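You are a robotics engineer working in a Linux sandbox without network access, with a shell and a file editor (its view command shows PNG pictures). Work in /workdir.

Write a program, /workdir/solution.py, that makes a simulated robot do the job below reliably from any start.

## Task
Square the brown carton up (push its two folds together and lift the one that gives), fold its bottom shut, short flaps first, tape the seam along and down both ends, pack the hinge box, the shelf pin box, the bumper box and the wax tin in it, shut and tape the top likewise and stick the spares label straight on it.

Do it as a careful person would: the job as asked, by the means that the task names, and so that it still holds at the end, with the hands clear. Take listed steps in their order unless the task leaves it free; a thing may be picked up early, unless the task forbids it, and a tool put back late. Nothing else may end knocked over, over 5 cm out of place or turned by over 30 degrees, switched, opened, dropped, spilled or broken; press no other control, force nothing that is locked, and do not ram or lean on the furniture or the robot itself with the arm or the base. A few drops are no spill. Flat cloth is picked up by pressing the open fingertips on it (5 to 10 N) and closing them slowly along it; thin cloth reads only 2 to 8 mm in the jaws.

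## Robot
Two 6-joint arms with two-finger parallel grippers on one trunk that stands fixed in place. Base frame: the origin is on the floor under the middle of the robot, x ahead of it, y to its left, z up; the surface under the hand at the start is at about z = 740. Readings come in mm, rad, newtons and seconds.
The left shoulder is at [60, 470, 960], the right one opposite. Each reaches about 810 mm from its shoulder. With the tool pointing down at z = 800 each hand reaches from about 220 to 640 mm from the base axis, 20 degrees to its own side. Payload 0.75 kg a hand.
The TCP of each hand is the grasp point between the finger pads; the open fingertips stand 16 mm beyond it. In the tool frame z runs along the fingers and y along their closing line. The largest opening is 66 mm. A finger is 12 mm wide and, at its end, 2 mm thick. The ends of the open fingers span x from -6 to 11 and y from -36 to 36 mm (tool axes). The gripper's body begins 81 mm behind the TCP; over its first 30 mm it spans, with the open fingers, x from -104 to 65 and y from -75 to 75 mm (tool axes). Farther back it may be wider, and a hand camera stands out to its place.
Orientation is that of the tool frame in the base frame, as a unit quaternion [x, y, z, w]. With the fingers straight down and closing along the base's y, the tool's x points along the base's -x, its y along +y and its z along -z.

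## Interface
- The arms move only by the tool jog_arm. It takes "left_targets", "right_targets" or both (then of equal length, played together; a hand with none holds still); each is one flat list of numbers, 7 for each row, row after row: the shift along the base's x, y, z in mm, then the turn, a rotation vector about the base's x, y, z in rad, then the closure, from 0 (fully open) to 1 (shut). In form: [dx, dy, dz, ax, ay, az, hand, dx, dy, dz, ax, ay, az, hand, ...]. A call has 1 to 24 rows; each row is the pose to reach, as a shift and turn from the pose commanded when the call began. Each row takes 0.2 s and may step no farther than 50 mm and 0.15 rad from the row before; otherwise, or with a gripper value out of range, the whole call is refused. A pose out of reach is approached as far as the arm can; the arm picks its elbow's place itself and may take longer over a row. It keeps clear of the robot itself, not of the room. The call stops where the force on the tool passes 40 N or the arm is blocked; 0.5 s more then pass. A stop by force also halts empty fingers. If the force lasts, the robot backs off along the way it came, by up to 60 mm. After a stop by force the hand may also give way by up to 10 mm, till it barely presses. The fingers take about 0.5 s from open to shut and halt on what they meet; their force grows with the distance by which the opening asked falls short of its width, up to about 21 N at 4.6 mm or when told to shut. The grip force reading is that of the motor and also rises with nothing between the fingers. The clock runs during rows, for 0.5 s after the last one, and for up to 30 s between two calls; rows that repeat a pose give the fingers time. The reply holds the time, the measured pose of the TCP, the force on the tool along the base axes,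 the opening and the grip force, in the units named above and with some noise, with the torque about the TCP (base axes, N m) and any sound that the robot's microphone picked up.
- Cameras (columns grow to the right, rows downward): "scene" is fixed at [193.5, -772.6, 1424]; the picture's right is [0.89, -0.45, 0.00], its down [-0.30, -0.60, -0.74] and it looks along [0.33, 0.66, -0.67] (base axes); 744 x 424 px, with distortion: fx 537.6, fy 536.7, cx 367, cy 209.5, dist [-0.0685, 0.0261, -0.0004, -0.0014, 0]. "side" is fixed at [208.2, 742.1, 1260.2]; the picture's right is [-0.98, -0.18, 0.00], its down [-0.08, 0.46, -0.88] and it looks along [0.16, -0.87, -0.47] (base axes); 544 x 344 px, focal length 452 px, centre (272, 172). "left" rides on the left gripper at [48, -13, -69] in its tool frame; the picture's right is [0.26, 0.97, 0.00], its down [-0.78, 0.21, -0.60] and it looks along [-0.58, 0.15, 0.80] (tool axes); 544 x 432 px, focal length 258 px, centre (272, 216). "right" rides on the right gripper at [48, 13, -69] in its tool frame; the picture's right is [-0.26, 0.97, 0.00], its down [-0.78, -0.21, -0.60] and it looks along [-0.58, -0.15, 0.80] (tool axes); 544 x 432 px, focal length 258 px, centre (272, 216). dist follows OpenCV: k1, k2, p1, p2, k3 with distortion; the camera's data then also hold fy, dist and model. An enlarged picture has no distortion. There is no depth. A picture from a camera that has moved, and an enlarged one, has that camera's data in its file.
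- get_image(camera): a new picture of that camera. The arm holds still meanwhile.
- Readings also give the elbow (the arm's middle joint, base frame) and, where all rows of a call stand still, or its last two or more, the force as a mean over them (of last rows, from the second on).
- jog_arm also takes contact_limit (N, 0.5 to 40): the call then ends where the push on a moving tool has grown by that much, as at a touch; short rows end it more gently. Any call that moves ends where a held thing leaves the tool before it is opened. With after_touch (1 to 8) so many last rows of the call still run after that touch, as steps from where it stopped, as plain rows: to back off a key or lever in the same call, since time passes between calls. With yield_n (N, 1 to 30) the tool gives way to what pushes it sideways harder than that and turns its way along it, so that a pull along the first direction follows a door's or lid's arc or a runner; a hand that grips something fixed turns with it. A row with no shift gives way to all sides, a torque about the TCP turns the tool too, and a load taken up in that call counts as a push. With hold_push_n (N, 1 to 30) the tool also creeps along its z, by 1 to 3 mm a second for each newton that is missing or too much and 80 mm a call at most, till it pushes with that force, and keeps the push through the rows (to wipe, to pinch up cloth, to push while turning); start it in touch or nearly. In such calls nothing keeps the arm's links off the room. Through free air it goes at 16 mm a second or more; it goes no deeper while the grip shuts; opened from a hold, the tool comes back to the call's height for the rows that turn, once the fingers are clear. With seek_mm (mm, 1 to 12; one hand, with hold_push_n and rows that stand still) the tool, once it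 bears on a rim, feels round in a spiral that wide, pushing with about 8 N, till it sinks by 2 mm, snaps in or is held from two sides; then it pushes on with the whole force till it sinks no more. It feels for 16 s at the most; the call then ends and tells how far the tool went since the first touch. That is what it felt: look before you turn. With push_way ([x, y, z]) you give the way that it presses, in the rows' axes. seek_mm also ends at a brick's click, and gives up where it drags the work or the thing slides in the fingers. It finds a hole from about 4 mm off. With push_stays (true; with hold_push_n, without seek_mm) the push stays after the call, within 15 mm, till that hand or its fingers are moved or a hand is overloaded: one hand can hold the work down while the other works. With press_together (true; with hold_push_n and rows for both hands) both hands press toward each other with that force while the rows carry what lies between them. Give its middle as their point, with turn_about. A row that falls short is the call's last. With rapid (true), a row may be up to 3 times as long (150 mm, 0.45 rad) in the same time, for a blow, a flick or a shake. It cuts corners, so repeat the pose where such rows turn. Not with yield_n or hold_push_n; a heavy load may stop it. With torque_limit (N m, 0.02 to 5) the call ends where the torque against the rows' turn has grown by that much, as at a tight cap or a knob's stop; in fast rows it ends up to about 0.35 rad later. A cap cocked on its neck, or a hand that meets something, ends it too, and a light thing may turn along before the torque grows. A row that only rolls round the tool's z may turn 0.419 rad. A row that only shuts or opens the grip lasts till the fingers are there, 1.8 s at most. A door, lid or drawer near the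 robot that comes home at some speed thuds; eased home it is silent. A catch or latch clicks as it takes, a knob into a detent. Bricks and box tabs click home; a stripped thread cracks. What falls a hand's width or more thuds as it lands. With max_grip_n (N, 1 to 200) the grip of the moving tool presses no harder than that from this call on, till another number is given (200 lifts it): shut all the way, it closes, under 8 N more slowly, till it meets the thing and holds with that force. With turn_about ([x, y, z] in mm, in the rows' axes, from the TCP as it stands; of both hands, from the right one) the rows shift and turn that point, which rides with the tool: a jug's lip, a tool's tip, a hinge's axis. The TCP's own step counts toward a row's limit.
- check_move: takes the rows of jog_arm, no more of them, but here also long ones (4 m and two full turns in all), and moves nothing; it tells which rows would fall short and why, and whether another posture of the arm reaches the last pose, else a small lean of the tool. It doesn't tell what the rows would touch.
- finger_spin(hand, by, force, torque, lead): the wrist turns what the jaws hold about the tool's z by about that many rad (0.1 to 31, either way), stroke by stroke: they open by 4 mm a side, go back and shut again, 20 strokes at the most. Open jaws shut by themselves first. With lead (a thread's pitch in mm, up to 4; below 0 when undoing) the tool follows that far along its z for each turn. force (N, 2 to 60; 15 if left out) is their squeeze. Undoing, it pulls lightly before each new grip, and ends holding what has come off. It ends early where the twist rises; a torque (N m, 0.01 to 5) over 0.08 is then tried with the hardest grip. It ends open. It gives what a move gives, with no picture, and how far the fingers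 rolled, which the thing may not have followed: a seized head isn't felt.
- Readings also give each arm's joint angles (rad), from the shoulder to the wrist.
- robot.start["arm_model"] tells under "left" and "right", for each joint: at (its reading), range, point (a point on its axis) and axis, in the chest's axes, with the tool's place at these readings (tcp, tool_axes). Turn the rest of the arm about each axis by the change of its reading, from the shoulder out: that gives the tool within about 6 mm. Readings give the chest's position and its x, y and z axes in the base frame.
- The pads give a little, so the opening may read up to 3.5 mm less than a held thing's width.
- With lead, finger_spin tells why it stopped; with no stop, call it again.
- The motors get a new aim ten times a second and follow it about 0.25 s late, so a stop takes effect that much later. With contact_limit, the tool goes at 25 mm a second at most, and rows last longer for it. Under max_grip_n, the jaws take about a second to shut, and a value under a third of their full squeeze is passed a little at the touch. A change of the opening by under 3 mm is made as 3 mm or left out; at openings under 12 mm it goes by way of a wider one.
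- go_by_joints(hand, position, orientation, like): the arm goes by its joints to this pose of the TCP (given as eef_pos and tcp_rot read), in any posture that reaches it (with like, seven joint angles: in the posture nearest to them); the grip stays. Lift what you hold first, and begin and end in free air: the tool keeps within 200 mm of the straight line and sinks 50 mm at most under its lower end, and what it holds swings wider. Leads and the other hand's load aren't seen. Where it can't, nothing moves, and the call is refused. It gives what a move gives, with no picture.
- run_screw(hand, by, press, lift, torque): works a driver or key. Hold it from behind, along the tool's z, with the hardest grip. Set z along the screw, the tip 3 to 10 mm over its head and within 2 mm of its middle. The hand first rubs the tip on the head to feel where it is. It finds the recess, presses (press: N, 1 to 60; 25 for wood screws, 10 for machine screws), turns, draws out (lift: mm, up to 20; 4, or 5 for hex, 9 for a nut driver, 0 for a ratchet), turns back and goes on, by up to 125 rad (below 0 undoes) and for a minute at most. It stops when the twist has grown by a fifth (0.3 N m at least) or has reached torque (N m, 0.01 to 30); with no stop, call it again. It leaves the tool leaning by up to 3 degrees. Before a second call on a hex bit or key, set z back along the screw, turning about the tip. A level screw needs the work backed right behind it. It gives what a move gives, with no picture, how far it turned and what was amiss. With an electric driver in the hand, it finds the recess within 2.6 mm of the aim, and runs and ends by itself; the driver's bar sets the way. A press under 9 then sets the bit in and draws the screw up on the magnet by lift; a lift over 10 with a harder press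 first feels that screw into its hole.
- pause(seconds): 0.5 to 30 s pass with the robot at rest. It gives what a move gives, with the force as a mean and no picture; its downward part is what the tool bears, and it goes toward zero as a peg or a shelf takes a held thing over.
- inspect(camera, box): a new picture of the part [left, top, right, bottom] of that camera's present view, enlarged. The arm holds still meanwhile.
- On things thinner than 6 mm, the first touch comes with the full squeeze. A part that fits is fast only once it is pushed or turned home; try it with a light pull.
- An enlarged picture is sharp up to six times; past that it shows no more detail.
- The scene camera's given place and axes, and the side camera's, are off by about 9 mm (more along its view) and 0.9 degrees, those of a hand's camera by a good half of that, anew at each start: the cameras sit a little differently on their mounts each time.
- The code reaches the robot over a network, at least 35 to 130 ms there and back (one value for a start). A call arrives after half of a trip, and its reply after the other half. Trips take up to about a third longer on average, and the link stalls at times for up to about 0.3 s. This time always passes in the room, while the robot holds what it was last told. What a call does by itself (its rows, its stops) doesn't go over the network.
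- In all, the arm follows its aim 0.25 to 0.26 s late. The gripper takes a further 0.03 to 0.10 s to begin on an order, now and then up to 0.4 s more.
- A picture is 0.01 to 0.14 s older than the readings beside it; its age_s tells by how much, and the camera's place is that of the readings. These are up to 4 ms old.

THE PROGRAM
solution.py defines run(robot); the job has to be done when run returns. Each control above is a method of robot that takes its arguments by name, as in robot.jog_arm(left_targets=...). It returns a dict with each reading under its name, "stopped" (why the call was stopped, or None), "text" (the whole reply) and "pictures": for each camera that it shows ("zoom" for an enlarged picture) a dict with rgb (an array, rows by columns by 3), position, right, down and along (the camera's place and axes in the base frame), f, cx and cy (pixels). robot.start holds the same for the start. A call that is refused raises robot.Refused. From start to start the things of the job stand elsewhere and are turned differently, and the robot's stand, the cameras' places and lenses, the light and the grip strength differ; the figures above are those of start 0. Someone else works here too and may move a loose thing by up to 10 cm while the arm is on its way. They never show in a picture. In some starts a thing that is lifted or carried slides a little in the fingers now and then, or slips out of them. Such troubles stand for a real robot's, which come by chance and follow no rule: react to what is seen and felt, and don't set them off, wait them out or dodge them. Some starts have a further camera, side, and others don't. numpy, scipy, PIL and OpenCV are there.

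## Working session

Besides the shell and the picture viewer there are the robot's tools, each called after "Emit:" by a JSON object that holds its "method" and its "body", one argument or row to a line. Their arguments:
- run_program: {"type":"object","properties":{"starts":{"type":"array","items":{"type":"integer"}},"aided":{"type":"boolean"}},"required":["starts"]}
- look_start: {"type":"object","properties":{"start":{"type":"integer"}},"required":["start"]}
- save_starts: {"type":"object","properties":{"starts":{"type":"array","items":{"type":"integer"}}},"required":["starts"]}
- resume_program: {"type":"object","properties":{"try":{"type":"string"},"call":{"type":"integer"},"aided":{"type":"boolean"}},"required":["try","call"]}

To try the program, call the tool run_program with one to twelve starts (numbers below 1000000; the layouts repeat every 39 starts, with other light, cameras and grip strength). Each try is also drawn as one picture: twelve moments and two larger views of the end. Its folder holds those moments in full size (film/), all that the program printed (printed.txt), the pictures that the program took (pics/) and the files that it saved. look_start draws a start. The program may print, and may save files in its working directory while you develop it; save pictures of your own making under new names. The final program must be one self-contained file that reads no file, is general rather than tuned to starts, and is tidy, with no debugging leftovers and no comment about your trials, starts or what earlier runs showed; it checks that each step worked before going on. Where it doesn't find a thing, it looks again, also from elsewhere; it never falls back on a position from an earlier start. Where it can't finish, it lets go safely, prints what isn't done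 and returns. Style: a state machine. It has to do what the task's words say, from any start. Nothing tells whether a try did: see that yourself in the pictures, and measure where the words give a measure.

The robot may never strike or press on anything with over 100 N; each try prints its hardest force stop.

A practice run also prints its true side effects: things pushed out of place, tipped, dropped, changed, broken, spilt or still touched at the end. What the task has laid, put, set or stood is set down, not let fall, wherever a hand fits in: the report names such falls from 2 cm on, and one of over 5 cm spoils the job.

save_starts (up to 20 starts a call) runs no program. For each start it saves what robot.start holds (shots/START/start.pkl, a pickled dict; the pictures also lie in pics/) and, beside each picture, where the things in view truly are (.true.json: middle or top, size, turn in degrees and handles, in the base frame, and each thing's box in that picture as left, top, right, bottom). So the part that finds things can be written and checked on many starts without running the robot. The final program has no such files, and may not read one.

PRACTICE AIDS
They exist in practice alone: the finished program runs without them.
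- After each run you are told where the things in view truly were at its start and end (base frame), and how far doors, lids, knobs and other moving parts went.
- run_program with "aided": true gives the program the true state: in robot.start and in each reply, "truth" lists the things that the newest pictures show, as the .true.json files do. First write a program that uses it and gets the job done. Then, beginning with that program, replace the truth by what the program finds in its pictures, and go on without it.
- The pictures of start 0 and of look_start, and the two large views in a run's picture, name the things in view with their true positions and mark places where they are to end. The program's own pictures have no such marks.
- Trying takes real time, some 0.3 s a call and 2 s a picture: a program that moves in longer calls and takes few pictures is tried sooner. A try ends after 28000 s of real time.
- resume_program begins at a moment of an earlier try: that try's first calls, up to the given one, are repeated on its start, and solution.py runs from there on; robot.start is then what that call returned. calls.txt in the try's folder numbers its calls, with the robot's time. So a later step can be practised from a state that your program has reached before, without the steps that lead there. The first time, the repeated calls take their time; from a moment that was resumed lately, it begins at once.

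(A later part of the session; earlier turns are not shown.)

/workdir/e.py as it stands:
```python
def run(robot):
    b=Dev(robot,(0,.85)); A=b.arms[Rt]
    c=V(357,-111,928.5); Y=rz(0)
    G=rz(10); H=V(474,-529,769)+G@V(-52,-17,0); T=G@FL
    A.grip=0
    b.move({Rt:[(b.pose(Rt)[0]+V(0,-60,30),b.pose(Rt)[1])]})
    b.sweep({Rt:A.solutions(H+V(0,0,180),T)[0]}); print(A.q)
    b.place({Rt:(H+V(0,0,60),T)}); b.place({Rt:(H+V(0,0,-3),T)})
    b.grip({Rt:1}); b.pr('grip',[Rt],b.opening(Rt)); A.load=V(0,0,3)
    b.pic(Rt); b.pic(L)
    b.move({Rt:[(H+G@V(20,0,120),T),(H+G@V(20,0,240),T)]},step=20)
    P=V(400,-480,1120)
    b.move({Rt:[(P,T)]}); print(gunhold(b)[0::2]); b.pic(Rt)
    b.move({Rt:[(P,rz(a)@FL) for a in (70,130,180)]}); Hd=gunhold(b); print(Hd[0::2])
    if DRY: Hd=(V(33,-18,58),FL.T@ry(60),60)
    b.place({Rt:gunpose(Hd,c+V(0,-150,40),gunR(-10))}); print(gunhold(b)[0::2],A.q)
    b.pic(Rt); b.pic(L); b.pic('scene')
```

View /workdir/v/a.png

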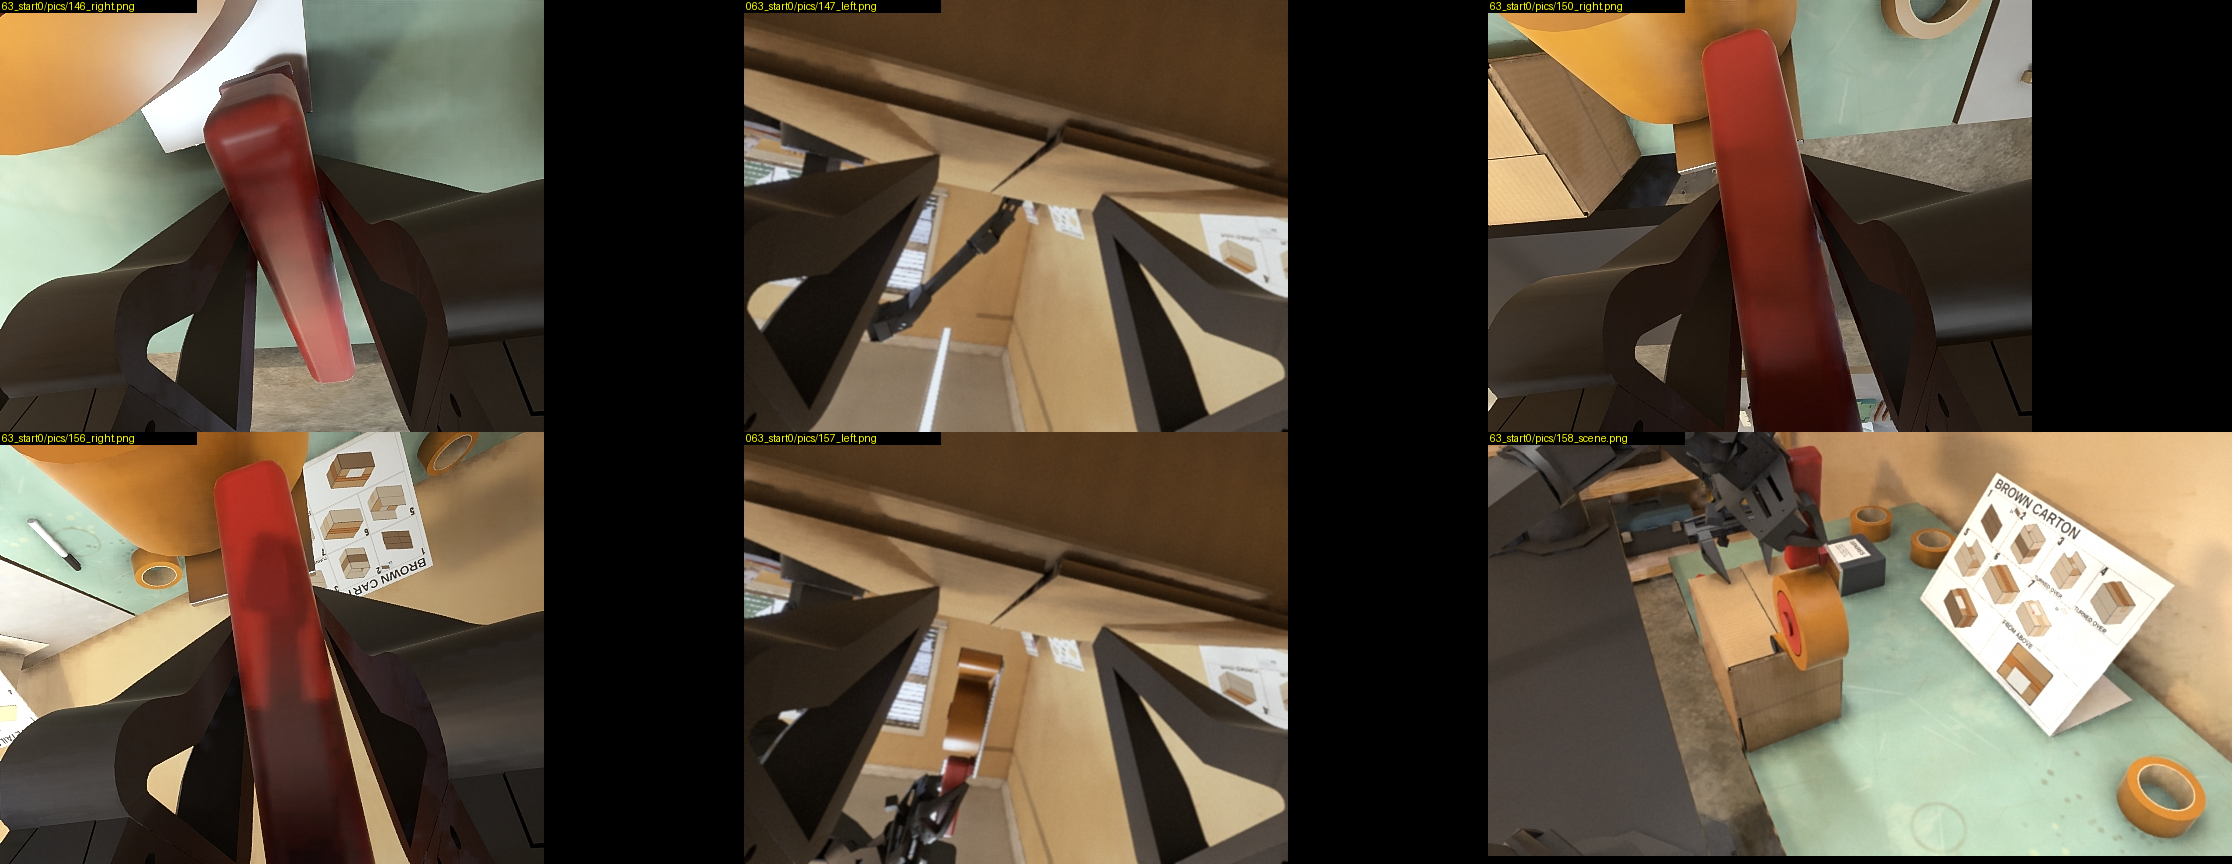

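```bash
cd /workdir && ls && cat mk.sh && cat src/a_core.py && cat dev.py
```

```text
ana.py
ba.py
cal
dev.py
dry.py
e.py
fit.py
gen.py
idn.py
lay.py
lay2.py
lib0.py
lr.sh
mk.sh
mont.py
pics
plot.py
runs
sfm.py
shots
solution.py
src
start0
t.py
v
#!/bin/bash
cat src/*.py dev.py e.py > solution.py; date +%T
import cv2
import numpy as np
from scipy.spatial.transform import Rotation

LEFT, RIGHT = "left", "right"
HANDS = (LEFT, RIGHT)
SIDE = {LEFT: 1, RIGHT: -1}
TABLE = 740.0


class Failure(Exception):
    """A step did not work and cannot be mended."""


# ------------------------------------------------------------------ geometry

def vec(*values):
    return np.array(values, float)


EX, EY, EZ = np.eye(3)
ZERO = np.zeros(3)
DOWN = np.diag([-1.0, 1.0, -1.0])


def unit(v):
    return np.asarray(v, float) / np.linalg.norm(v)


def turn(rotvec):
    return cv2.Rodrigues(np.asarray(rotvec, float))[0]


def turn_of(matrix):
    return Rotation.from_matrix(matrix).as_rotvec()


def rx(degrees):
    return turn(EX * np.radians(degrees))


def ry(degrees):
    return turn(EY * np.radians(degrees))


def rz(degrees):
    return turn(EZ * np.radians(degrees))


def frame(z, y):
    """Axes with this z and a y as near as can be to the given one."""
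    z = unit(z)
    y = unit(y - z * np.dot(y, z))
    return np.column_stack([np.cross(y, z), y, z])


def heading(v):
    return np.degrees(np.arctan2(v[1], v[0]))


def wrap(angle, period=2 * np.pi):
    return (angle + period / 2) % period - period / 2


def blend(a, b, k):
    """The pose at the share k of the way from pose a to pose b."""
    return a[0] + k * (b[0] - a[0]), turn(k * turn_of(b[1] @ a[1].T)) @ a[1]


def apart(a, b):
    """Distance and angle between two poses."""
    return np.linalg.norm(a[0] - b[0]), np.arccos(np.clip((np.trace(a[1].T @ b[1]) - 1) / 2, -1, 1))


# ---------------------------------------------------------------------- arms

class Arm:
    """Kinematics, calibration and servo model of one arm.

    Joint vectors are motor readings. The robot's rows refer to the nominal
    chain; `pose` and `solve` refer to the calibrated one."""

    UPPER, FORE, HAND = np.hypot(60, 300), 300.0, 199.7
    LIMITS = np.array([[-3.05, -1.81, 0.55, -3.05, -1.83, -3.05], [3.05, 1.22, 3.0, 3.05, 2.19, 3.05]])
    STIFFNESS = vec(65, 400, 400, 70, 120, 50)
    SAG = vec(0, 0.0023, 0.0023, 0.013, 0.009, 0.006)
    STICTION = vec(0.004, 0.009, 0.007, 0.004, 0.002, 0.004)
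    TOOL = np.array([[0.0, 0, 1], [0, 1, 0], [-1, 0, 0]])

    def __init__(self, hand):
        self.hand = hand
        self.sense = -SIDE[hand]
        self.shoulder = vec(60, 470 * SIDE[hand], 960)
        self.errors = np.zeros(18)  # joint offsets, base shift and tilt, camera shift and tilt
        self.q = self.command = None
        self.slip = np.zeros(6)
        self.grip = 0.0
        self.load = ZERO
        self.aim = None

    def chain(self, q):
        """Nominal TCP, tool axes, and each joint's point and axis."""
        s = self.sense
        points, axes, at, R = [], [], self.shoulder, np.eye(3)
        links = ((s * EZ, q[0], ZERO), (EY, q[1], vec(60, 0, 300)), (EY, q[2] - np.pi / 2, self.FORE * EX),
                 (s * EX, q[3], ZERO), (EY, q[4], ZERO), (s * EX, q[5], self.HAND * EX))
        for axis, angle, link in links:
            points.append(at)
            axes.append(R @ axis)
            R = R @ turn(axis * angle)
            at = at + R @ link
        return at, R @ self.TOOL, np.array(points), np.array(axes)

    def pose(self, q=None, errors=None):
        e = self.errors if errors is None else errors
        p, R = self.chain((self.q if q is None else q) + e[:6])[:2]
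        tilt = turn(e[9:12])
        return self.shoulder + e[6:9] + tilt @ (p - self.shoulder), tilt @ R

    def solutions(self, p, R):
        """The two wrist postures for a pose; none if it is out of reach."""
        tilt = turn(self.errors[9:12])
        R = tilt.T @ R
        w = tilt.T @ (p - self.shoulder - self.errors[6:9]) - R[:, 2] * self.HAND
        cos_elbow = (w @ w - self.UPPER ** 2 - self.FORE ** 2) / (2 * self.UPPER * self.FORE)
        if abs(cos_elbow) > 1:
            return []
        elbow, bend, waist = np.arccos(cos_elbow), np.arctan2(60, 300), np.arctan2(w[1], w[0])
        lift = (np.arctan2(np.hypot(w[0], w[1]), w[2]) - bend
                - np.arctan2(self.FORE * np.sin(elbow), self.UPPER + self.FORE * np.cos(elbow)))
        M = (turn(EZ * waist) @ turn(EY * (lift + elbow + bend - np.pi / 2))).T @ R @ self.TOOL.T
        s = self.sense
        return [wrap(vec(s * waist, lift, elbow + bend, s * np.arctan2(k * M[1, 0], -k * M[2, 0]),
                         k * np.arccos(np.clip(M[0, 0], -1, 1)), s * np.arctan2(k * M[0, 1], k * M[0, 2]))
                     - self.errors[:6]) for k in (1, -1)]

    def track(self, poses, q):
        """Joint angles along poses, going on from q without a jump; None if out of reach."""
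        out = []
        for p, R in poses:
            options = [q + wrap(s - q) for s in self.solutions(p, R)]
            if not options:
                return None
            q = min(options, key=lambda s: np.abs(s - q).sum())
            out.append(q)
        return np.array(out)

    def margin(self, Q):
        """How far a joint track stays from the joint limits and from the straight wrist."""
        if Q is None:
            return -9.0
        Q = np.atleast_2d(Q)
        return min((Q - self.LIMITS[0]).min(), (self.LIMITS[1] - Q).min(), np.abs(Q[:, 4]).min() - 0.1)

    def plan(self, poses):
        """The best margin along poses, and the joint track that has it."""
        tracks = [self.track(poses, q) for q in self.solutions(*poses[0])] or [None]
        best = max(tracks, key=self.margin)
        return self.margin(best), best

    def jacobian(self, q):
        p, _, points, axes = self.chain(q)
        return np.cross(axes, p - points).T / 1000

    def lead(self, q, slip, force=ZERO):
        """How far the command must run ahead of q against gravity and friction, and to exert a force."""
        p, R, points, axes = self.chain(q)
        elbow, wrist = points[2], points[3]
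        masses = ((0.8, (self.shoulder + elbow) / 2, 2), (0.9, (elbow + wrist) / 2, 3), (0.3, wrist, 3),
                  (0.75, p + R @ vec(-15, 0, -110), 6))
        weight = sum(9.81e-3 * m * np.cross(axes, c - points)[:, 2] * (np.arange(6) < n) for m, c, n in masses)
        push = np.cross(axes, p - points) @ (force + self.load) / 1000
        return self.SAG * weight + self.STICTION * slip + push / self.STIFFNESS

    def slipped(self, slip, step):
        return np.clip(slip + step / 0.002, -1, 1)


class Rig:
    """The robot in the calibrated frame."""

    def __init__(self, robot):
        self.robot = robot
        self.arms = {h: Arm(h) for h in HANDS}
        self.reply = None
        self.read(robot.start)
        for arm in self.arms.values():
            self.rebase(arm)

    def read(self, reply):
        if "left_joint angles" not in reply:
            return reply
        self.reply = reply
        for h, arm in self.arms.items():
            q = np.delete(np.array(reply[h + "_joint angles"], float), 2)
            if arm.q is not None:
                arm.slip = arm.slipped(arm.slip, q - arm.q)
            arm.q = q
        return reply

    @staticmethod
    def rebase(arm):
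        """The hand is free: what it was told follows from where it is."""
        arm.command = arm.q + arm.lead(arm.q, arm.slip)
        arm.aim = arm.pose()

    def pose(self, hand):
        return self.arms[hand].pose()

    def force(self, hand):
        return np.array(self.reply[hand + "_wrist_force"], float)

    def opening(self, hand):
        return self.reply[hand + "_opening"]

    def play(self, commands, **options):
        """Send joint commands, equally many for each hand; returns why the robot stopped, if it did."""
        poses = {h: [self.arms[h].chain(q)[:2] for q in [self.arms[h].command, *Q]] for h, Q in commands.items()}
        limit = 2.9 if options.get("rapid") else 0.97
        rows = {h: [] for h in commands}
        for i in range(len(next(iter(commands.values())))):
            gaps = [apart(P[i], P[i + 1]) for P in poses.values()]
            n = max(1, int(np.ceil(max(max(d / 50, a / 0.15) for d, a in gaps) / limit)))
            for h, P in poses.items():
                rows[h] += [blend(P[i], P[i + 1], k / n) for k in range(1, n + 1)]
        origin = {h: P[0] for h, P in poses.items()}
        for first in range(0, len(next(iter(rows.values()))), 24):
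            targets = {}
            for h, P in rows.items():
                p0, R0 = origin[h]
                part = P[first:first + 24]
                targets[h + "_targets"] = [float(x) for p, R in part
                                           for x in (*(p - p0), *turn_of(R @ R0.T), self.arms[h].grip)]
                origin[h] = part[-1]
            stopped = self.read(self.robot.jog_arm(**targets, **options))["stopped"]
            if stopped:
                for h in commands:
                    self.arms[h].command = self.arms[h].q.copy()
                    self.arms[h].aim = self.pose(h)
                return stopped
        for h, Q in commands.items():
            self.arms[h].command = Q[-1]
        return None

    def follow(self, tracks, forces=None, free=True, rest=1, **options):
        """Run joint tracks. forces: what each hand is to exert, one vector or one for each point of its track."""
        commands = {}
        for h, Q in tracks.items():
            arm = self.arms[h]
            F = np.broadcast_to((forces or {}).get(h, ZERO), (len(Q), 3))
            last, slip, out = arm.q, arm.slip, []
            for q, f in zip(Q, F):
                slip, last = arm.slipped(slip, q - last), q
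                out.append(q + arm.lead(q, slip, f))
            commands[h] = out + out[-1:] * rest
        stopped = self.play(commands, **options)
        for h, Q in tracks.items():
            if not stopped:
                if free and not forces:
                    self.rebase(self.arms[h])
                self.arms[h].aim = self.arms[h].pose(Q[-1])
        return stopped

    def move(self, ways, step=35.0, forces=None, **options):
        """Move in straight lines through waypoints (pose lists of equal length), the hands in step.

        forces: for each hand one vector, or one for the start and one for each waypoint."""
        ways = {h: [self.arms[h].aim, *way] for h, way in ways.items()}
        shares = []
        for i in range(len(next(iter(ways.values()))) - 1):
            gaps = [apart(way[i], way[i + 1]) for way in ways.values()]
            n = max(1, int(np.ceil(max(max(d / step, a / min(0.13, step / 150)) for d, a in gaps))))
            shares += [(i, k / n) for k in range(1, n + 1)]
        tracks, pushes = {}, {}
        for h, way in ways.items():
            arm = self.arms[h]
            tracks[h] = arm.track([blend(way[i], way[i + 1], k) for i, k in shares], arm.q)
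            if tracks[h] is None or (tracks[h] < arm.LIMITS[0] - 0.02).any() or (tracks[h] > arm.LIMITS[1] + 0.02).any():
                raise Failure(f"the {h} arm cannot reach {np.round(way[-1][0])}")
            if forces and h in forces:
                F = np.broadcast_to(forces[h], (len(way), 3))
                pushes[h] = np.array([F[i] + k * (F[i + 1] - F[i]) for i, k in shares])
        return self.follow(tracks, pushes, **options)

    def place(self, goals, within=1.5, tries=3, **options):
        """Bring free hands to poses and correct what is left."""
        for _ in range(tries + 1):
            stopped = self.move({h: [goal] for h, goal in goals.items()}, **options)
            gaps = {h: apart(self.pose(h), goal) for h, goal in goals.items()}
            goals = {h: goal for h, goal in goals.items() if gaps[h][0] > within or gaps[h][1] > within / 100}
            if stopped or not goals:
                return stopped
        return None

    def sweep(self, goals):
        """Go by the joints, which is for free air only; a straight wrist is passed in one quick row."""
        for _ in range(3):
            for h, goal in goals.items():
                arm = self.arms[h]
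                if arm.q[4] * goal[4] < 0:
                    near = arm.q + (goal - arm.q) * arm.q[4] / (arm.q[4] - goal[4])
                    near[4] = 0.21 * np.sign(arm.q[4])
                    self.interpolate({h: near})
                    self.follow({h: [arm.q - 0.42 * np.sign(arm.q[4]) * np.eye(6)[4]]}, rapid=True)
            if self.interpolate(goals):
                raise Failure("an arm was stopped on its way")
            goals = {h: q for h, q in goals.items() if np.abs(self.arms[h].q - q).max() > 0.25}
            if not goals:
                return
        raise Failure("an arm did not get to its posture")

    def interpolate(self, goals):
        n = 1
        while True:
            tracks = {h: np.linspace(self.arms[h].q, q, n + 1) for h, q in goals.items()}
            poses = [[self.arms[h].chain(q)[:2] for q in Q] for h, Q in tracks.items()]
            worst = max(max(d / 42, a / 0.135) for P in poses for d, a in map(apart, P, P[1:]))
            worst = max(worst, max(np.abs(Q[1] - Q[0]).max() for Q in tracks.values()) / 0.2)
            if worst <= 1:
                return self.follow({h: Q[1:] for h, Q in tracks.items()})
            n = max(n + 1, int(n * worst))

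    def grip(self, closures, **options):
        for h, closure in closures.items():
            self.arms[h].grip = closure
        return self.play({h: [self.arms[h].command] * 2 for h in closures}, **options)
import pickle,time
np.set_printoptions(precision=1,suppress=True,linewidth=220)
L,Rt=LEFT,RIGHT
DRY=False; LOG=[]
def V(*a): return vec(*a)
class Dev(Rig):
    def __init__(s,robot,grips=(0,0),start=0):
        s.truth={}
        super().__init__(robot)
        if start is not None:
            for h,e in pickle.load(open('/workdir/cal/%d.pkl'%start,'rb')).items(): s.arms[h].errors=e
        for h,g in zip(HANDS,grips): s.arms[h].grip=g; s.rebase(s.arms[h])
    def read(s,r):
        if 'truth' in r:
            s.fresh={t['name'] for t in r['truth']}; s.truth.update({t['name']:t for t in r['truth']})
        if r.get('stopped'): print('STOP',r['stopped'][:110])
        for l in r.get('text','').split('\n'):
            if l.startswith('heard'): print('   ',l)
        if 'left_joint angles' in r and not DRY: LOG.append({**{k:v for k,v in r.items() if k!='pictures'},'truth':list(s.truth.values())}); pickle.dump(LOG,open('log.pkl','wb'))
        return super().read(r)
    def pic(s,c): return s.read(s.robot.get_image(camera=c))['pictures'][c]
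    def zoom(s,c,box): return s.read(s.robot.inspect(camera=c,box=[int(b) for b in box]))['pictures']['zoom']
    def part(s,n): return s.truth.get('brown carton '+n)
    def state(s,which=''):
        o=[]
        for n,t in sorted(s.truth.items()):
            if n not in s.fresh: continue
            if n=='brown carton': o.append('C%s y%.0f t%.0f'%([int(x) for x in t['centre']],t['yaw'],t['tilt']))
            elif n.startswith('brown carton') and 'now' in t and (n.endswith('left wall') or abs(t['now'])>1.5 and 'flap' in n or n.endswith('right wall') and 'brown carton left wall' not in s.fresh): o.append(''.join(w[0] if w!='bottom' else 'B' for w in n.split()[2:])+f"={t['now']:.0f}")
        return ' '.join(o)
    def pr(s,tag='',hs=HANDS,extra=''):
        print(tag,*['%s%s F%s'%(h[0],(s.pose(h)[0]).round().astype(int).tolist(),s.force(h).round().astype(int).tolist()) for h in hs],s.state(),extra)
    def walls(s):
        l,r=V(*s.part('left wall')['centre']),V(*s.part('right wall')['centre'])
        if l[1]<r[1]: l,r=r,l
        return (l+r)/2,rz(heading(l-r)-90)
def lean(back,beta):
    z=-(np.cos(np.radians(beta))*EZ+np.sin(np.radians(beta))*back); return frame(z,np.cross(z,back))
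def gunR(th,yaw=0): return rz(yaw)@rx(-th)@np.column_stack([-EZ,-EY,-EX])
ROLLER=V(141.5,-50.5,0)
def gunstate(b):
    t=b.truth.get('red tape gun')
    if t is None or 'red tape gun' not in b.fresh: return 'gun?'
    p,R=b.pose(Rt); d=R.T@(V(*t['centre'])-p)
    return 'gun%s y%.0f t%.0f in tool %s piv %.1f'%(t['centre'],t['yaw'],t['tilt'],d.round(),np.degrees(np.arctan2(d[2],-d[0])))
FL=rz(180)@DOWN
def gunhold(b):
    "gun frame in the tool frame, from the truth"
    t=b.truth['red tape gun']; p,R=b.pose(Rt); F=FL.T
    d=R.T@(V(*t['centre'])-p); g=np.degrees(np.arctan2(d[2],d[0]))
    best=min(np.arange(-60,120,.25),key=lambda a:abs(np.degrees(np.arccos((R@F@ry(a))[2,2]))-t['tilt'])+.2*abs(a-g))
    return d,F@ry(best),best
def gunpose(hold,roller,Rg):
    d,M=hold[:2]; R=Rg@M.T
    return roller-R@(d+M@ROLLER),R
def roller(b,hold):
    p,R=b.pose(Rt); return p+R@(hold[0]+hold[1]@ROLLER)
```

```bash
cd /workdir && cat e.py && tail -30 runs/063_start0/calls.txt && ls runs | tail -70 && cat dry.py
```

```text
def run(robot):
    b=Dev(robot,(0,.85)); A=b.arms[Rt]
    c=V(357,-111,928.5); Y=rz(0)
    G=rz(10); H=V(474,-529,769)+G@V(-52,-17,0); T=G@FL
    A.grip=0
    b.move({Rt:[(b.pose(Rt)[0]+V(0,-60,30),b.pose(Rt)[1])]})
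    b.sweep({Rt:A.solutions(H+V(0,0,180),T)[0]}); print(A.q)
    b.place({Rt:(H+V(0,0,60),T)}); b.place({Rt:(H+V(0,0,-3),T)})
    b.grip({Rt:1}); b.pr('grip',[Rt],b.opening(Rt)); A.load=V(0,0,3)
    b.pic(Rt); b.pic(L)
    b.move({Rt:[(H+G@V(20,0,120),T),(H+G@V(20,0,240),T)]},step=20)
    P=V(400,-480,1120)
    b.move({Rt:[(P,T)]}); print(gunhold(b)[0::2]); b.pic(Rt)
    b.move({Rt:[(P,rz(a)@FL) for a in (70,130,180)]}); Hd=gunhold(b); print(Hd[0::2])
    if DRY: Hd=(V(33,-18,58),FL.T@ry(60),60)
    b.place({Rt:gunpose(Hd,c+V(0,-150,40),gunR(-10))}); print(gunhold(b)[0::2],A.q)
    b.pic(Rt); b.pic(L); b.pic('scene')
91 167.5 s jog_arm
92 168.7 s jog_arm
93 169.8 s jog_arm
94 171.0 s jog_arm
95 172.2 s jog_arm
96 173.8 s jog_arm
97 175.5 s jog_arm
98 176.7 s jog_arm
99 178.1 s jog_arm
100 179.2 s jog_arm
101 184.6 s jog_arm
102 187.8 s jog_arm
103 189.3 s jog_arm
104 190.3 s jog_arm
105 191.3 s jog_arm
106 192.3 s jog_arm
107 193.5 s jog_arm
108 194.9 s jog_arm
109 194.9 s get_image
110 195.0 s get_image
111 198.4 s jog_arm
112 199.9 s jog_arm
113 200.0 s get_image
114 205.4 s jog_arm
115 206.3 s jog_arm
116 208.5 s jog_arm
117 209.5 s jog_arm
118 209.5 s get_image
119 209.6 s get_image
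120 209.7 s get_image
003_start11
004_start0
005_start0
006_start0
007_start0
008_start0
009_start0
010_start0
011_start0
012_start0
013_start0
014_start0
015_start0
016_start0
017_start0
018_start0
019_start0
020_start0
021_start0
022_start0
023_start0
024_start0
025_start0
026_start0
027_start0
028_start0
029_start0
030_start0
031_start0
032_start0
033_start0
034_start0
035_start0
036_start0
037_start0
038_start0
039_start0
040_start0
041_start0
042_start0
043_start0
044_start0
045_start0
046_start0
047_start0
048_start0
049_start0
050_start0
051_start0
052_start0
053_start0
054_start0
055_start0
056_start0
057_start0
058_start0
059_start0
060_start0
061_start0
062_start0
063_start0
# dry.py RUN [index from end]: run solution.py with ideal kinematics from a logged state
import sys,glob,pickle
g={}; exec(open('solution.py').read(),g); g['DRY']=True
f=glob.glob('runs/%s*/**/log.pkl'%sys.argv[1],recursive=True)[0]
st=pickle.load(open(f,'rb'))[int(sys.argv[2]) if len(sys.argv)>2 else -1]
class Fake:
    start=st
    def pause(s,**k): return {}
D=g['Dev']
def follow(s,tracks,forces=None,free=True,rest=1,**o):
    for h,Q in tracks.items():
        a=s.arms[h]; m=a.margin(Q)
        if m<0.1: print('   margin',h,round(m,2),Q[-1])
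        a.q=g['np'].array(Q[-1]); a.aim=a.pose(); a.command=a.q
D.follow=follow; D.play=lambda s,*a,**k:None; D.pic=D.zoom=lambda s,*a:None
if len(sys.argv)<4: D.pr=lambda *a,**k:None
g['run'](Fake()); print('dry ok')
```

View /workdir/start0/pics/000_scene.png

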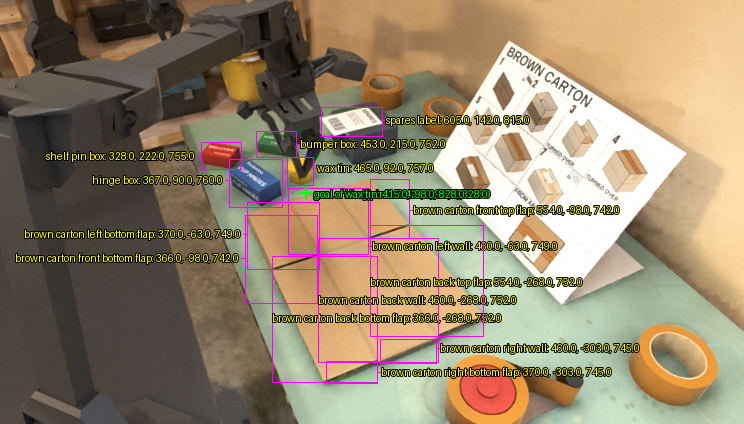

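```bash
cd /workdir && ls runs/043_start0; for r in 043 044 046 047 048; do echo "=== $r"; sed -n '/^def run/,$p' runs/${r}_start0/solution.py 2>/dev/null; done
```

```text
calls.txt
film
film.png
pics
printed.txt
solution.py
=== 043
def run(robot):
    b=Dev(robot,(.2,.2)); A=b.arms[Rt]
    c,Y=b.walls(); c2=V(375,-100,876); Y2=rz(0)
    G=frame(rz(25)@EX,-EZ); g=V(-115,0,86.5)
    def hold(c,Y,phi,back=0): M=Y@ry(phi); return c+M@(g-back*EX),M@G
    way=[hold(c,Y,0,45),hold(c,Y,0),hold(c+V(-5,5,40),Y,10),hold((c+c2)/2*V(1,1,0)+V(0,0,930),Y,45),hold(c2+V(0,0,35),Y2,80),hold(c2+V(0,0,15),Y2,90),hold(c2,Y2,90),hold(c2,Y2,90,50)]
    m,Q=A.plan([blend(a,e,k/5) for a,e in zip(way,way[1:]) for k in range(6)]); print(m,Q[0],Q[-1])
    b.move({h:[(b.pose(h)[0]+V(0,SIDE[h]*40,150 if h==L else 30),b.pose(h)[1])] for h in HANDS})
    A.grip=.3
    up=(way[0][0]+V(-10,0,110),way[0][1])
    b.sweep({Rt:A.track([up],Q[0])[0],L:b.arms[L].solutions(V(330,300,1050),DOWN)[0]})
    b.place({Rt:way[0]}); b.pr('pre'); b.place({Rt:way[1]}); b.pr('in')
    b.grip({Rt:1}); b.pr('grip',extra=b.opening(Rt)); A.load=V(0,0,1.2)
    for w in way[2:-1]: b.move({Rt:[w]},step=15); b.pr('',[Rt],extra=b.opening(Rt))
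    A.load=ZERO; b.grip({Rt:.5}); b.move({Rt:[way[-1]]}); b.pr('out')
    b.pic('scene'); b.pic('side')
=== 044
def run(robot):
    b=Dev(robot,(.2,.5))
    c,Y=b.walls()
    def fold(h,a,r=50,off=0):
        s=SIDE[h]; t=np.radians(a); beta=np.interp(a,[0,90,140],[50,35,22])
        R=Y@rx(-s*beta)@rz(-s*90)@DOWN
        p=c+Y@V(0,s*(122-r*np.sin(t)+(3+off)*np.cos(t)),46+r*np.cos(t)+(3+off)*np.sin(t))
        return p-R@V(np.interp(a,[20,60],[-6,10]),0,16),R
    b.move({Rt:[(b.pose(Rt)[0]+V(0,-30,30),b.pose(Rt)[1])]})
    G={}
    for h in HANDS:
        m,Q=b.arms[h].plan([fold(h,a) for a in range(-20,150,10)]); print(h,m,Q[0],Q[-1]); b.arms[h].grip=.85
        p,R=fold(h,0,off=40); G[h]=b.arms[h].track([(p+V(0,0,80),R)],Q[0])[0]
    b.sweep(G); b.place({h:fold(h,0,off=12) for h in HANDS}); b.pr('at')
    def arc(a0,a1,step=15):
        n=int(np.ceil(abs(a1-a0)/step)); b.move({h:[fold(h,a) for a in np.linspace(a0,a1,n+1)[1:]] for h in HANDS},step=12,free=False); b.pr(a1)
    arc(0,30); arc(30,60); arc(60,90); arc(90,0); arc(0,105); arc(105,120); arc(120,20); arc(20,135); arc(135,150); b.pic('scene'); b.pic('side'); arc(150,40)
=== 046
def run(robot):
    b=Dev(robot,(.85,.85))
    c,Y=b.walls()
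    def fold(h,a,r=50,off=0):
        s=SIDE[h]; t=np.radians(a); beta=np.interp(a,[0,90,140,175],[50,35,18,0 if h==Rt else 15])
        R=Y@rx(-s*beta)@rz(-s*90)@DOWN
        p=c+Y@V(0,s*(122-r*np.sin(t)+(3+off)*np.cos(t)),46+r*np.cos(t)+(3+off)*np.sin(t))
        return p-R@V(10,0,16),R
    def arc(a0,a1,step=15,hs=HANDS):
        n=int(np.ceil(abs(a1-a0)/step)); b.move({h:[fold(h,a) for a in np.linspace(a0,a1,n+1)[1:]] for h in hs},step=12,free=False); b.pr(a1)
    arc(40,150); b.read(robot.pause(seconds=15)); arc(150,50); b.read(robot.pause(seconds=5)); b.pr('later')
    for i in range(2): arc(50,150); arc(150,50)
    arc(50,160); arc(160,170); arc(170,185); arc(185,50)
=== 047
def run(robot):
    b=Dev(robot,(.85,.85))
    c,Y=b.walls(); N={L:-1,Rt:1}
    def fold(h,a,off=0,dy=0):
        s=SIDE[h]; t=np.radians(a); r=np.interp(a,[0,60,90],[74,70,62]); g=np.radians(np.interp(a,[0,45,90],[28,20,8]))
        R=lean(Y@V(N[h]*np.sin(g),s*np.cos(g),0),55)
        p=c+Y@V(N[h]*(87-r*np.sin(t)+(2+off+5*np.cos(t))*np.cos(t)),dy,50.5+r*np.cos(t)+(2+off)*np.sin(t))
        return p-R@V(np.interp(a,[20,60],[3,10]),0,16),R
    b.move({h:[(b.pose(h)[0]+V(0,SIDE[h]*30,70),b.pose(h)[1])] for h in HANDS})
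    G={}
    for h in HANDS:
        m,Q=b.arms[h].plan([fold(h,a) for a in range(0,100,10)]); print(h,m,Q[0],Q[-1],fold(h,0)[1][:,0])
        p,R=fold(h,0,off=15,dy=SIDE[h]*20); G[h]=b.arms[h].track([(p+V(0,0,70),R)],Q[0])[0]
    b.sweep(G); b.place({h:fold(h,0,off=12) for h in HANDS}); b.pr('at')
    def arc(a0,a1,step=15):
        n=int(np.ceil(abs(a1-a0)/step)); b.move({h:[fold(h,a) for a in np.linspace(a0,a1,n+1)[1:]] for h in HANDS},step=12,free=False); b.pr(a1)
    for a in range(0,90,15): arc(a,a+15)
    b.pic('scene'); b.pic('side'); b.pic(L); b.pic(Rt)
=== 048
def run(robot):
    b=Dev(robot,(.85,.85))
    c,Y=b.walls()
    def tip(h,x,y,z,g=0):
        R=lean(Y@V(np.sin(np.radians(g)),SIDE[h]*np.cos(np.radians(g)),0),55)
        return c+Y@V(x,y,z)-R@V(10,0,16),R
    b.move({L:[tip(L,-25,40,54)],Rt:[tip(Rt,30,-30,49)]},step=12,free=False); b.pr('apart')
    b.arms[L].grip=0
    b.move({L:[tip(L,0,60,54)]},step=8,free=False); b.pr('open')
    b.move({L:[tip(L,0,70,50)]},step=8,free=False); b.pr('down')
    b.move({Rt:[tip(Rt,30,-80,130)]}); b.pr('off')
    print(b.truth.get('red tape gun'))
    b.pic('scene'); b.pic('side')
```

```bash
cd /workdir && cat runs/044_start0/printed.txt | cut -c1-200; cat runs/046_start0/printed.txt | cut -c1-200; tail -3 runs/043_start0/calls.txt; sed -n '/^def run/,$p' runs/062_start0/solution.py; cat runs/062_start0/printed.txt | cut -c1-220
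```

```text
left 0.6013493719865892 [ 0.7  0.3  1.8  1.1  0.7 -1.6] [ 0.9  0.6  1.2  0.3  1.  -0.8]
right 0.7717995883786767 [ 0.2 -0.   2.1  1.1  1.1 -1.9] [ 0.6  0.2  1.9  0.5  0.9 -1.2]
at l[375, 55, 982] F[-1, 2, 2] r[371, -252, 977] F[0, -1, 2] C[285, -92, 876] y-90 t90 lw=86 
30 l[389, 23, 971] F[-4, 12, 2] r[380, -220, 975] F[-5, -9, 1] C[284, -96, 876] y-90 t90 lBf=17 lw=86 rBf=25 
60 l[391, -5, 962] F[-5, 15, 3] r[384, -192, 968] F[-4, -10, 3] C[287, -102, 876] y-89 t90 bBf=-2 lBf=52 lw=86 rBf=59 
90 l[389, -22, 947] F[-2, 9, 4] r[378, -176, 948] F[-4, -6, 5] C[285, -105, 876] y-90 t90 lBf=86 lw=88 rBf=86 
0 l[372, 37, 970] F[6, -5, -1] r[371, -238, 978] F[5, 2, -2] C[278, -107, 876] y-89 t90 lBf=43 lw=87 rBf=43 
105 l[379, -29, 933] F[-3, 6, 3] r[376, -173, 935] F[-4, -5, 3] C[282, -104, 876] y-89 t90 lBf=103 lw=88 rBf=100 
120 l[370, -32, 922] F[-5, 5, 4] r[374, -170, 922] F[-3, -2, 3] C[281, -104, 876] y-89 t90 lBf=116 lw=88 rBf=111 
20 l[373, 20, 968] F[6, -5, -2] r[370, -221, 976] F[6, 2, -1] C[281, -104, 876] y-89 t90 lBf=60 lw=88 rBf=57 
135 l[369, -27, 909] F[-4, 5, 1] r[373, -176, 911] F[-4, -3, 3] C[282, -104, 876] y-89 t90 lBf=130 lw=88 rBf=124 
150 l[367, -19, 897] F[5, -10, 1] r[371, -185, 902] F[1, 4, 4] C[282, -104, 876] y-89 t90 lBf=146 lw=88 rBf=137 
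40 l[372, -1, 967] F[6, -7, 0] r[371, -199, 974] F[5, 2, 0] C[282, -104, 876] y-89 t90 lBf=77 lw=88 rBf=72 
150 l[366, -19, 910] F[1, -3, 4] r[368, -190, 904] F[-4, 0, 2] C[282, -104, 876] y-89 t90 lBf=137 lw=88 rBf=142 
50 l[369, -16, 978] F[6, -7, 0] r[370, -196, 977] F[5, 4, 0] C[282, -104, 876] y-89 t90 lBf=83 lw=88 rBf=86 
later l[368, -15, 977] F[4, -5, -1] r[369, -197, 977] F[4, 3, -1] C[282, -104, 876] y-89 t90 lBf=83 lw=88 rBf=86 
150 l[366, -18, 907] F[2, -4, 3] r[368, -191, 904] F[-4, -1, 1] C[283, -103, 876] y-89 t90 lBf=140 lw=88 rBf=144 
50 l[367, -16, 977] F[5, -7, -1] r[370, -197, 977] F[4, 2, -1] C[283, -103, 876] y-89 t90 lBf=83 lw=88 rBf=87 
150 l[367, -18, 910] F[0, 0, 3] r[368, -191, 902] F[-4, 0, 2] C[283, -103, 876] y-89 t90 lBf=138 lw=88 rBf=145 
50 l[368, -15, 977] F[5, -8, 0] r[370, -196, 976] F[6, 4, 0] C[283, -103, 876] y-89 t90 lBf=83 lw=88 rBf=87 
160 l[364, -14, 901] F[4, -10, 0] r[369, -196, 898] F[-4, -2, 1] C[283, -103, 876] y-89 t90 lBf=148 lw=88 rBf=154 
170 l[362, -7, 899] F[5, -12, 0] r[368, -201, 895] F[-4, 0, 0] C[282, -100, 876] y-89 t90 lBf=153 lw=88 rBf=165 
185 l[355, -5, 902] F[6, -21, 0] r[364, -199, 894] F[4, 18, 4] C[277, -99, 876] y-88 t90 lBf=152 lw=88 rBf=166 
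50 l[369, -16, 978] F[6, -8, 1] r[370, -196, 977] F[4, 3, -1] C[279, -100, 876] y-89 t90 lBf=90 lw=89 rBf=97 
53 68.6 s jog_arm
54 68.7 s get_image
55 68.8 s get_image
def run(robot):
    b=Dev(robot,(0,1)); A=b.arms[Rt]; A.load=V(0,0,3); b.rebase(A)
    c=V(357,-99,928.5); Y=rz(0)
    H=gunhold(b); print(H[2],A.q)
    def at(y,z,th=0): return gunpose(H,c+Y@V(0,y,z),Y@gunR(th))
    def pr(t): print(t,(Y.T@(roller(b,H)-c)).round(),b.force(Rt).round(),b.opening(Rt),gunhold(b)[0].round(),b.state()[:20])
    for z in (30,50,70,90,120): b.move({Rt:[at(-84,z,-45-z/8)]},step=8); pr('lift')
    b.move({Rt:[at(-150,130,-65),at(-300,30,-75)]},step=20); pr('off')
    b.zoom('scene',[220,150,400,310])
    heard: rip
58.0 [ 0.  -0.5  2.2  0.8  0.9  3.1]
lift [ -7. -85.  17.] [ 0.  2. -1.] 21.9 [-52.  18.  58.] C[269, -98, 876] y-8
lift [  1. -83.  53.] [-1.  1. -7.] 21.9 [-51.  19.  59.] C[269, -98, 876] y-8
lift [  2. -85.  67.] [-3.  1. -5.] 21.9 [-52.  19.  59.] C[269, -98, 876] y-8
lift [ -0. -84.  90.] [-3.  2. -6.] 21.9 [-52.  19.  58.] C[269, -98, 876] y-8
    heard: snap
lift [  1. -84. 118.] [-4.  2. -6.] 21.9 [-52.  19.  58.] C[269, -98, 876] y-8
off [   0. -300.   30.] [-2.  5. -2.] 21.9 [-53.  19.  58.] C[269, -98, 876] y-8
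```

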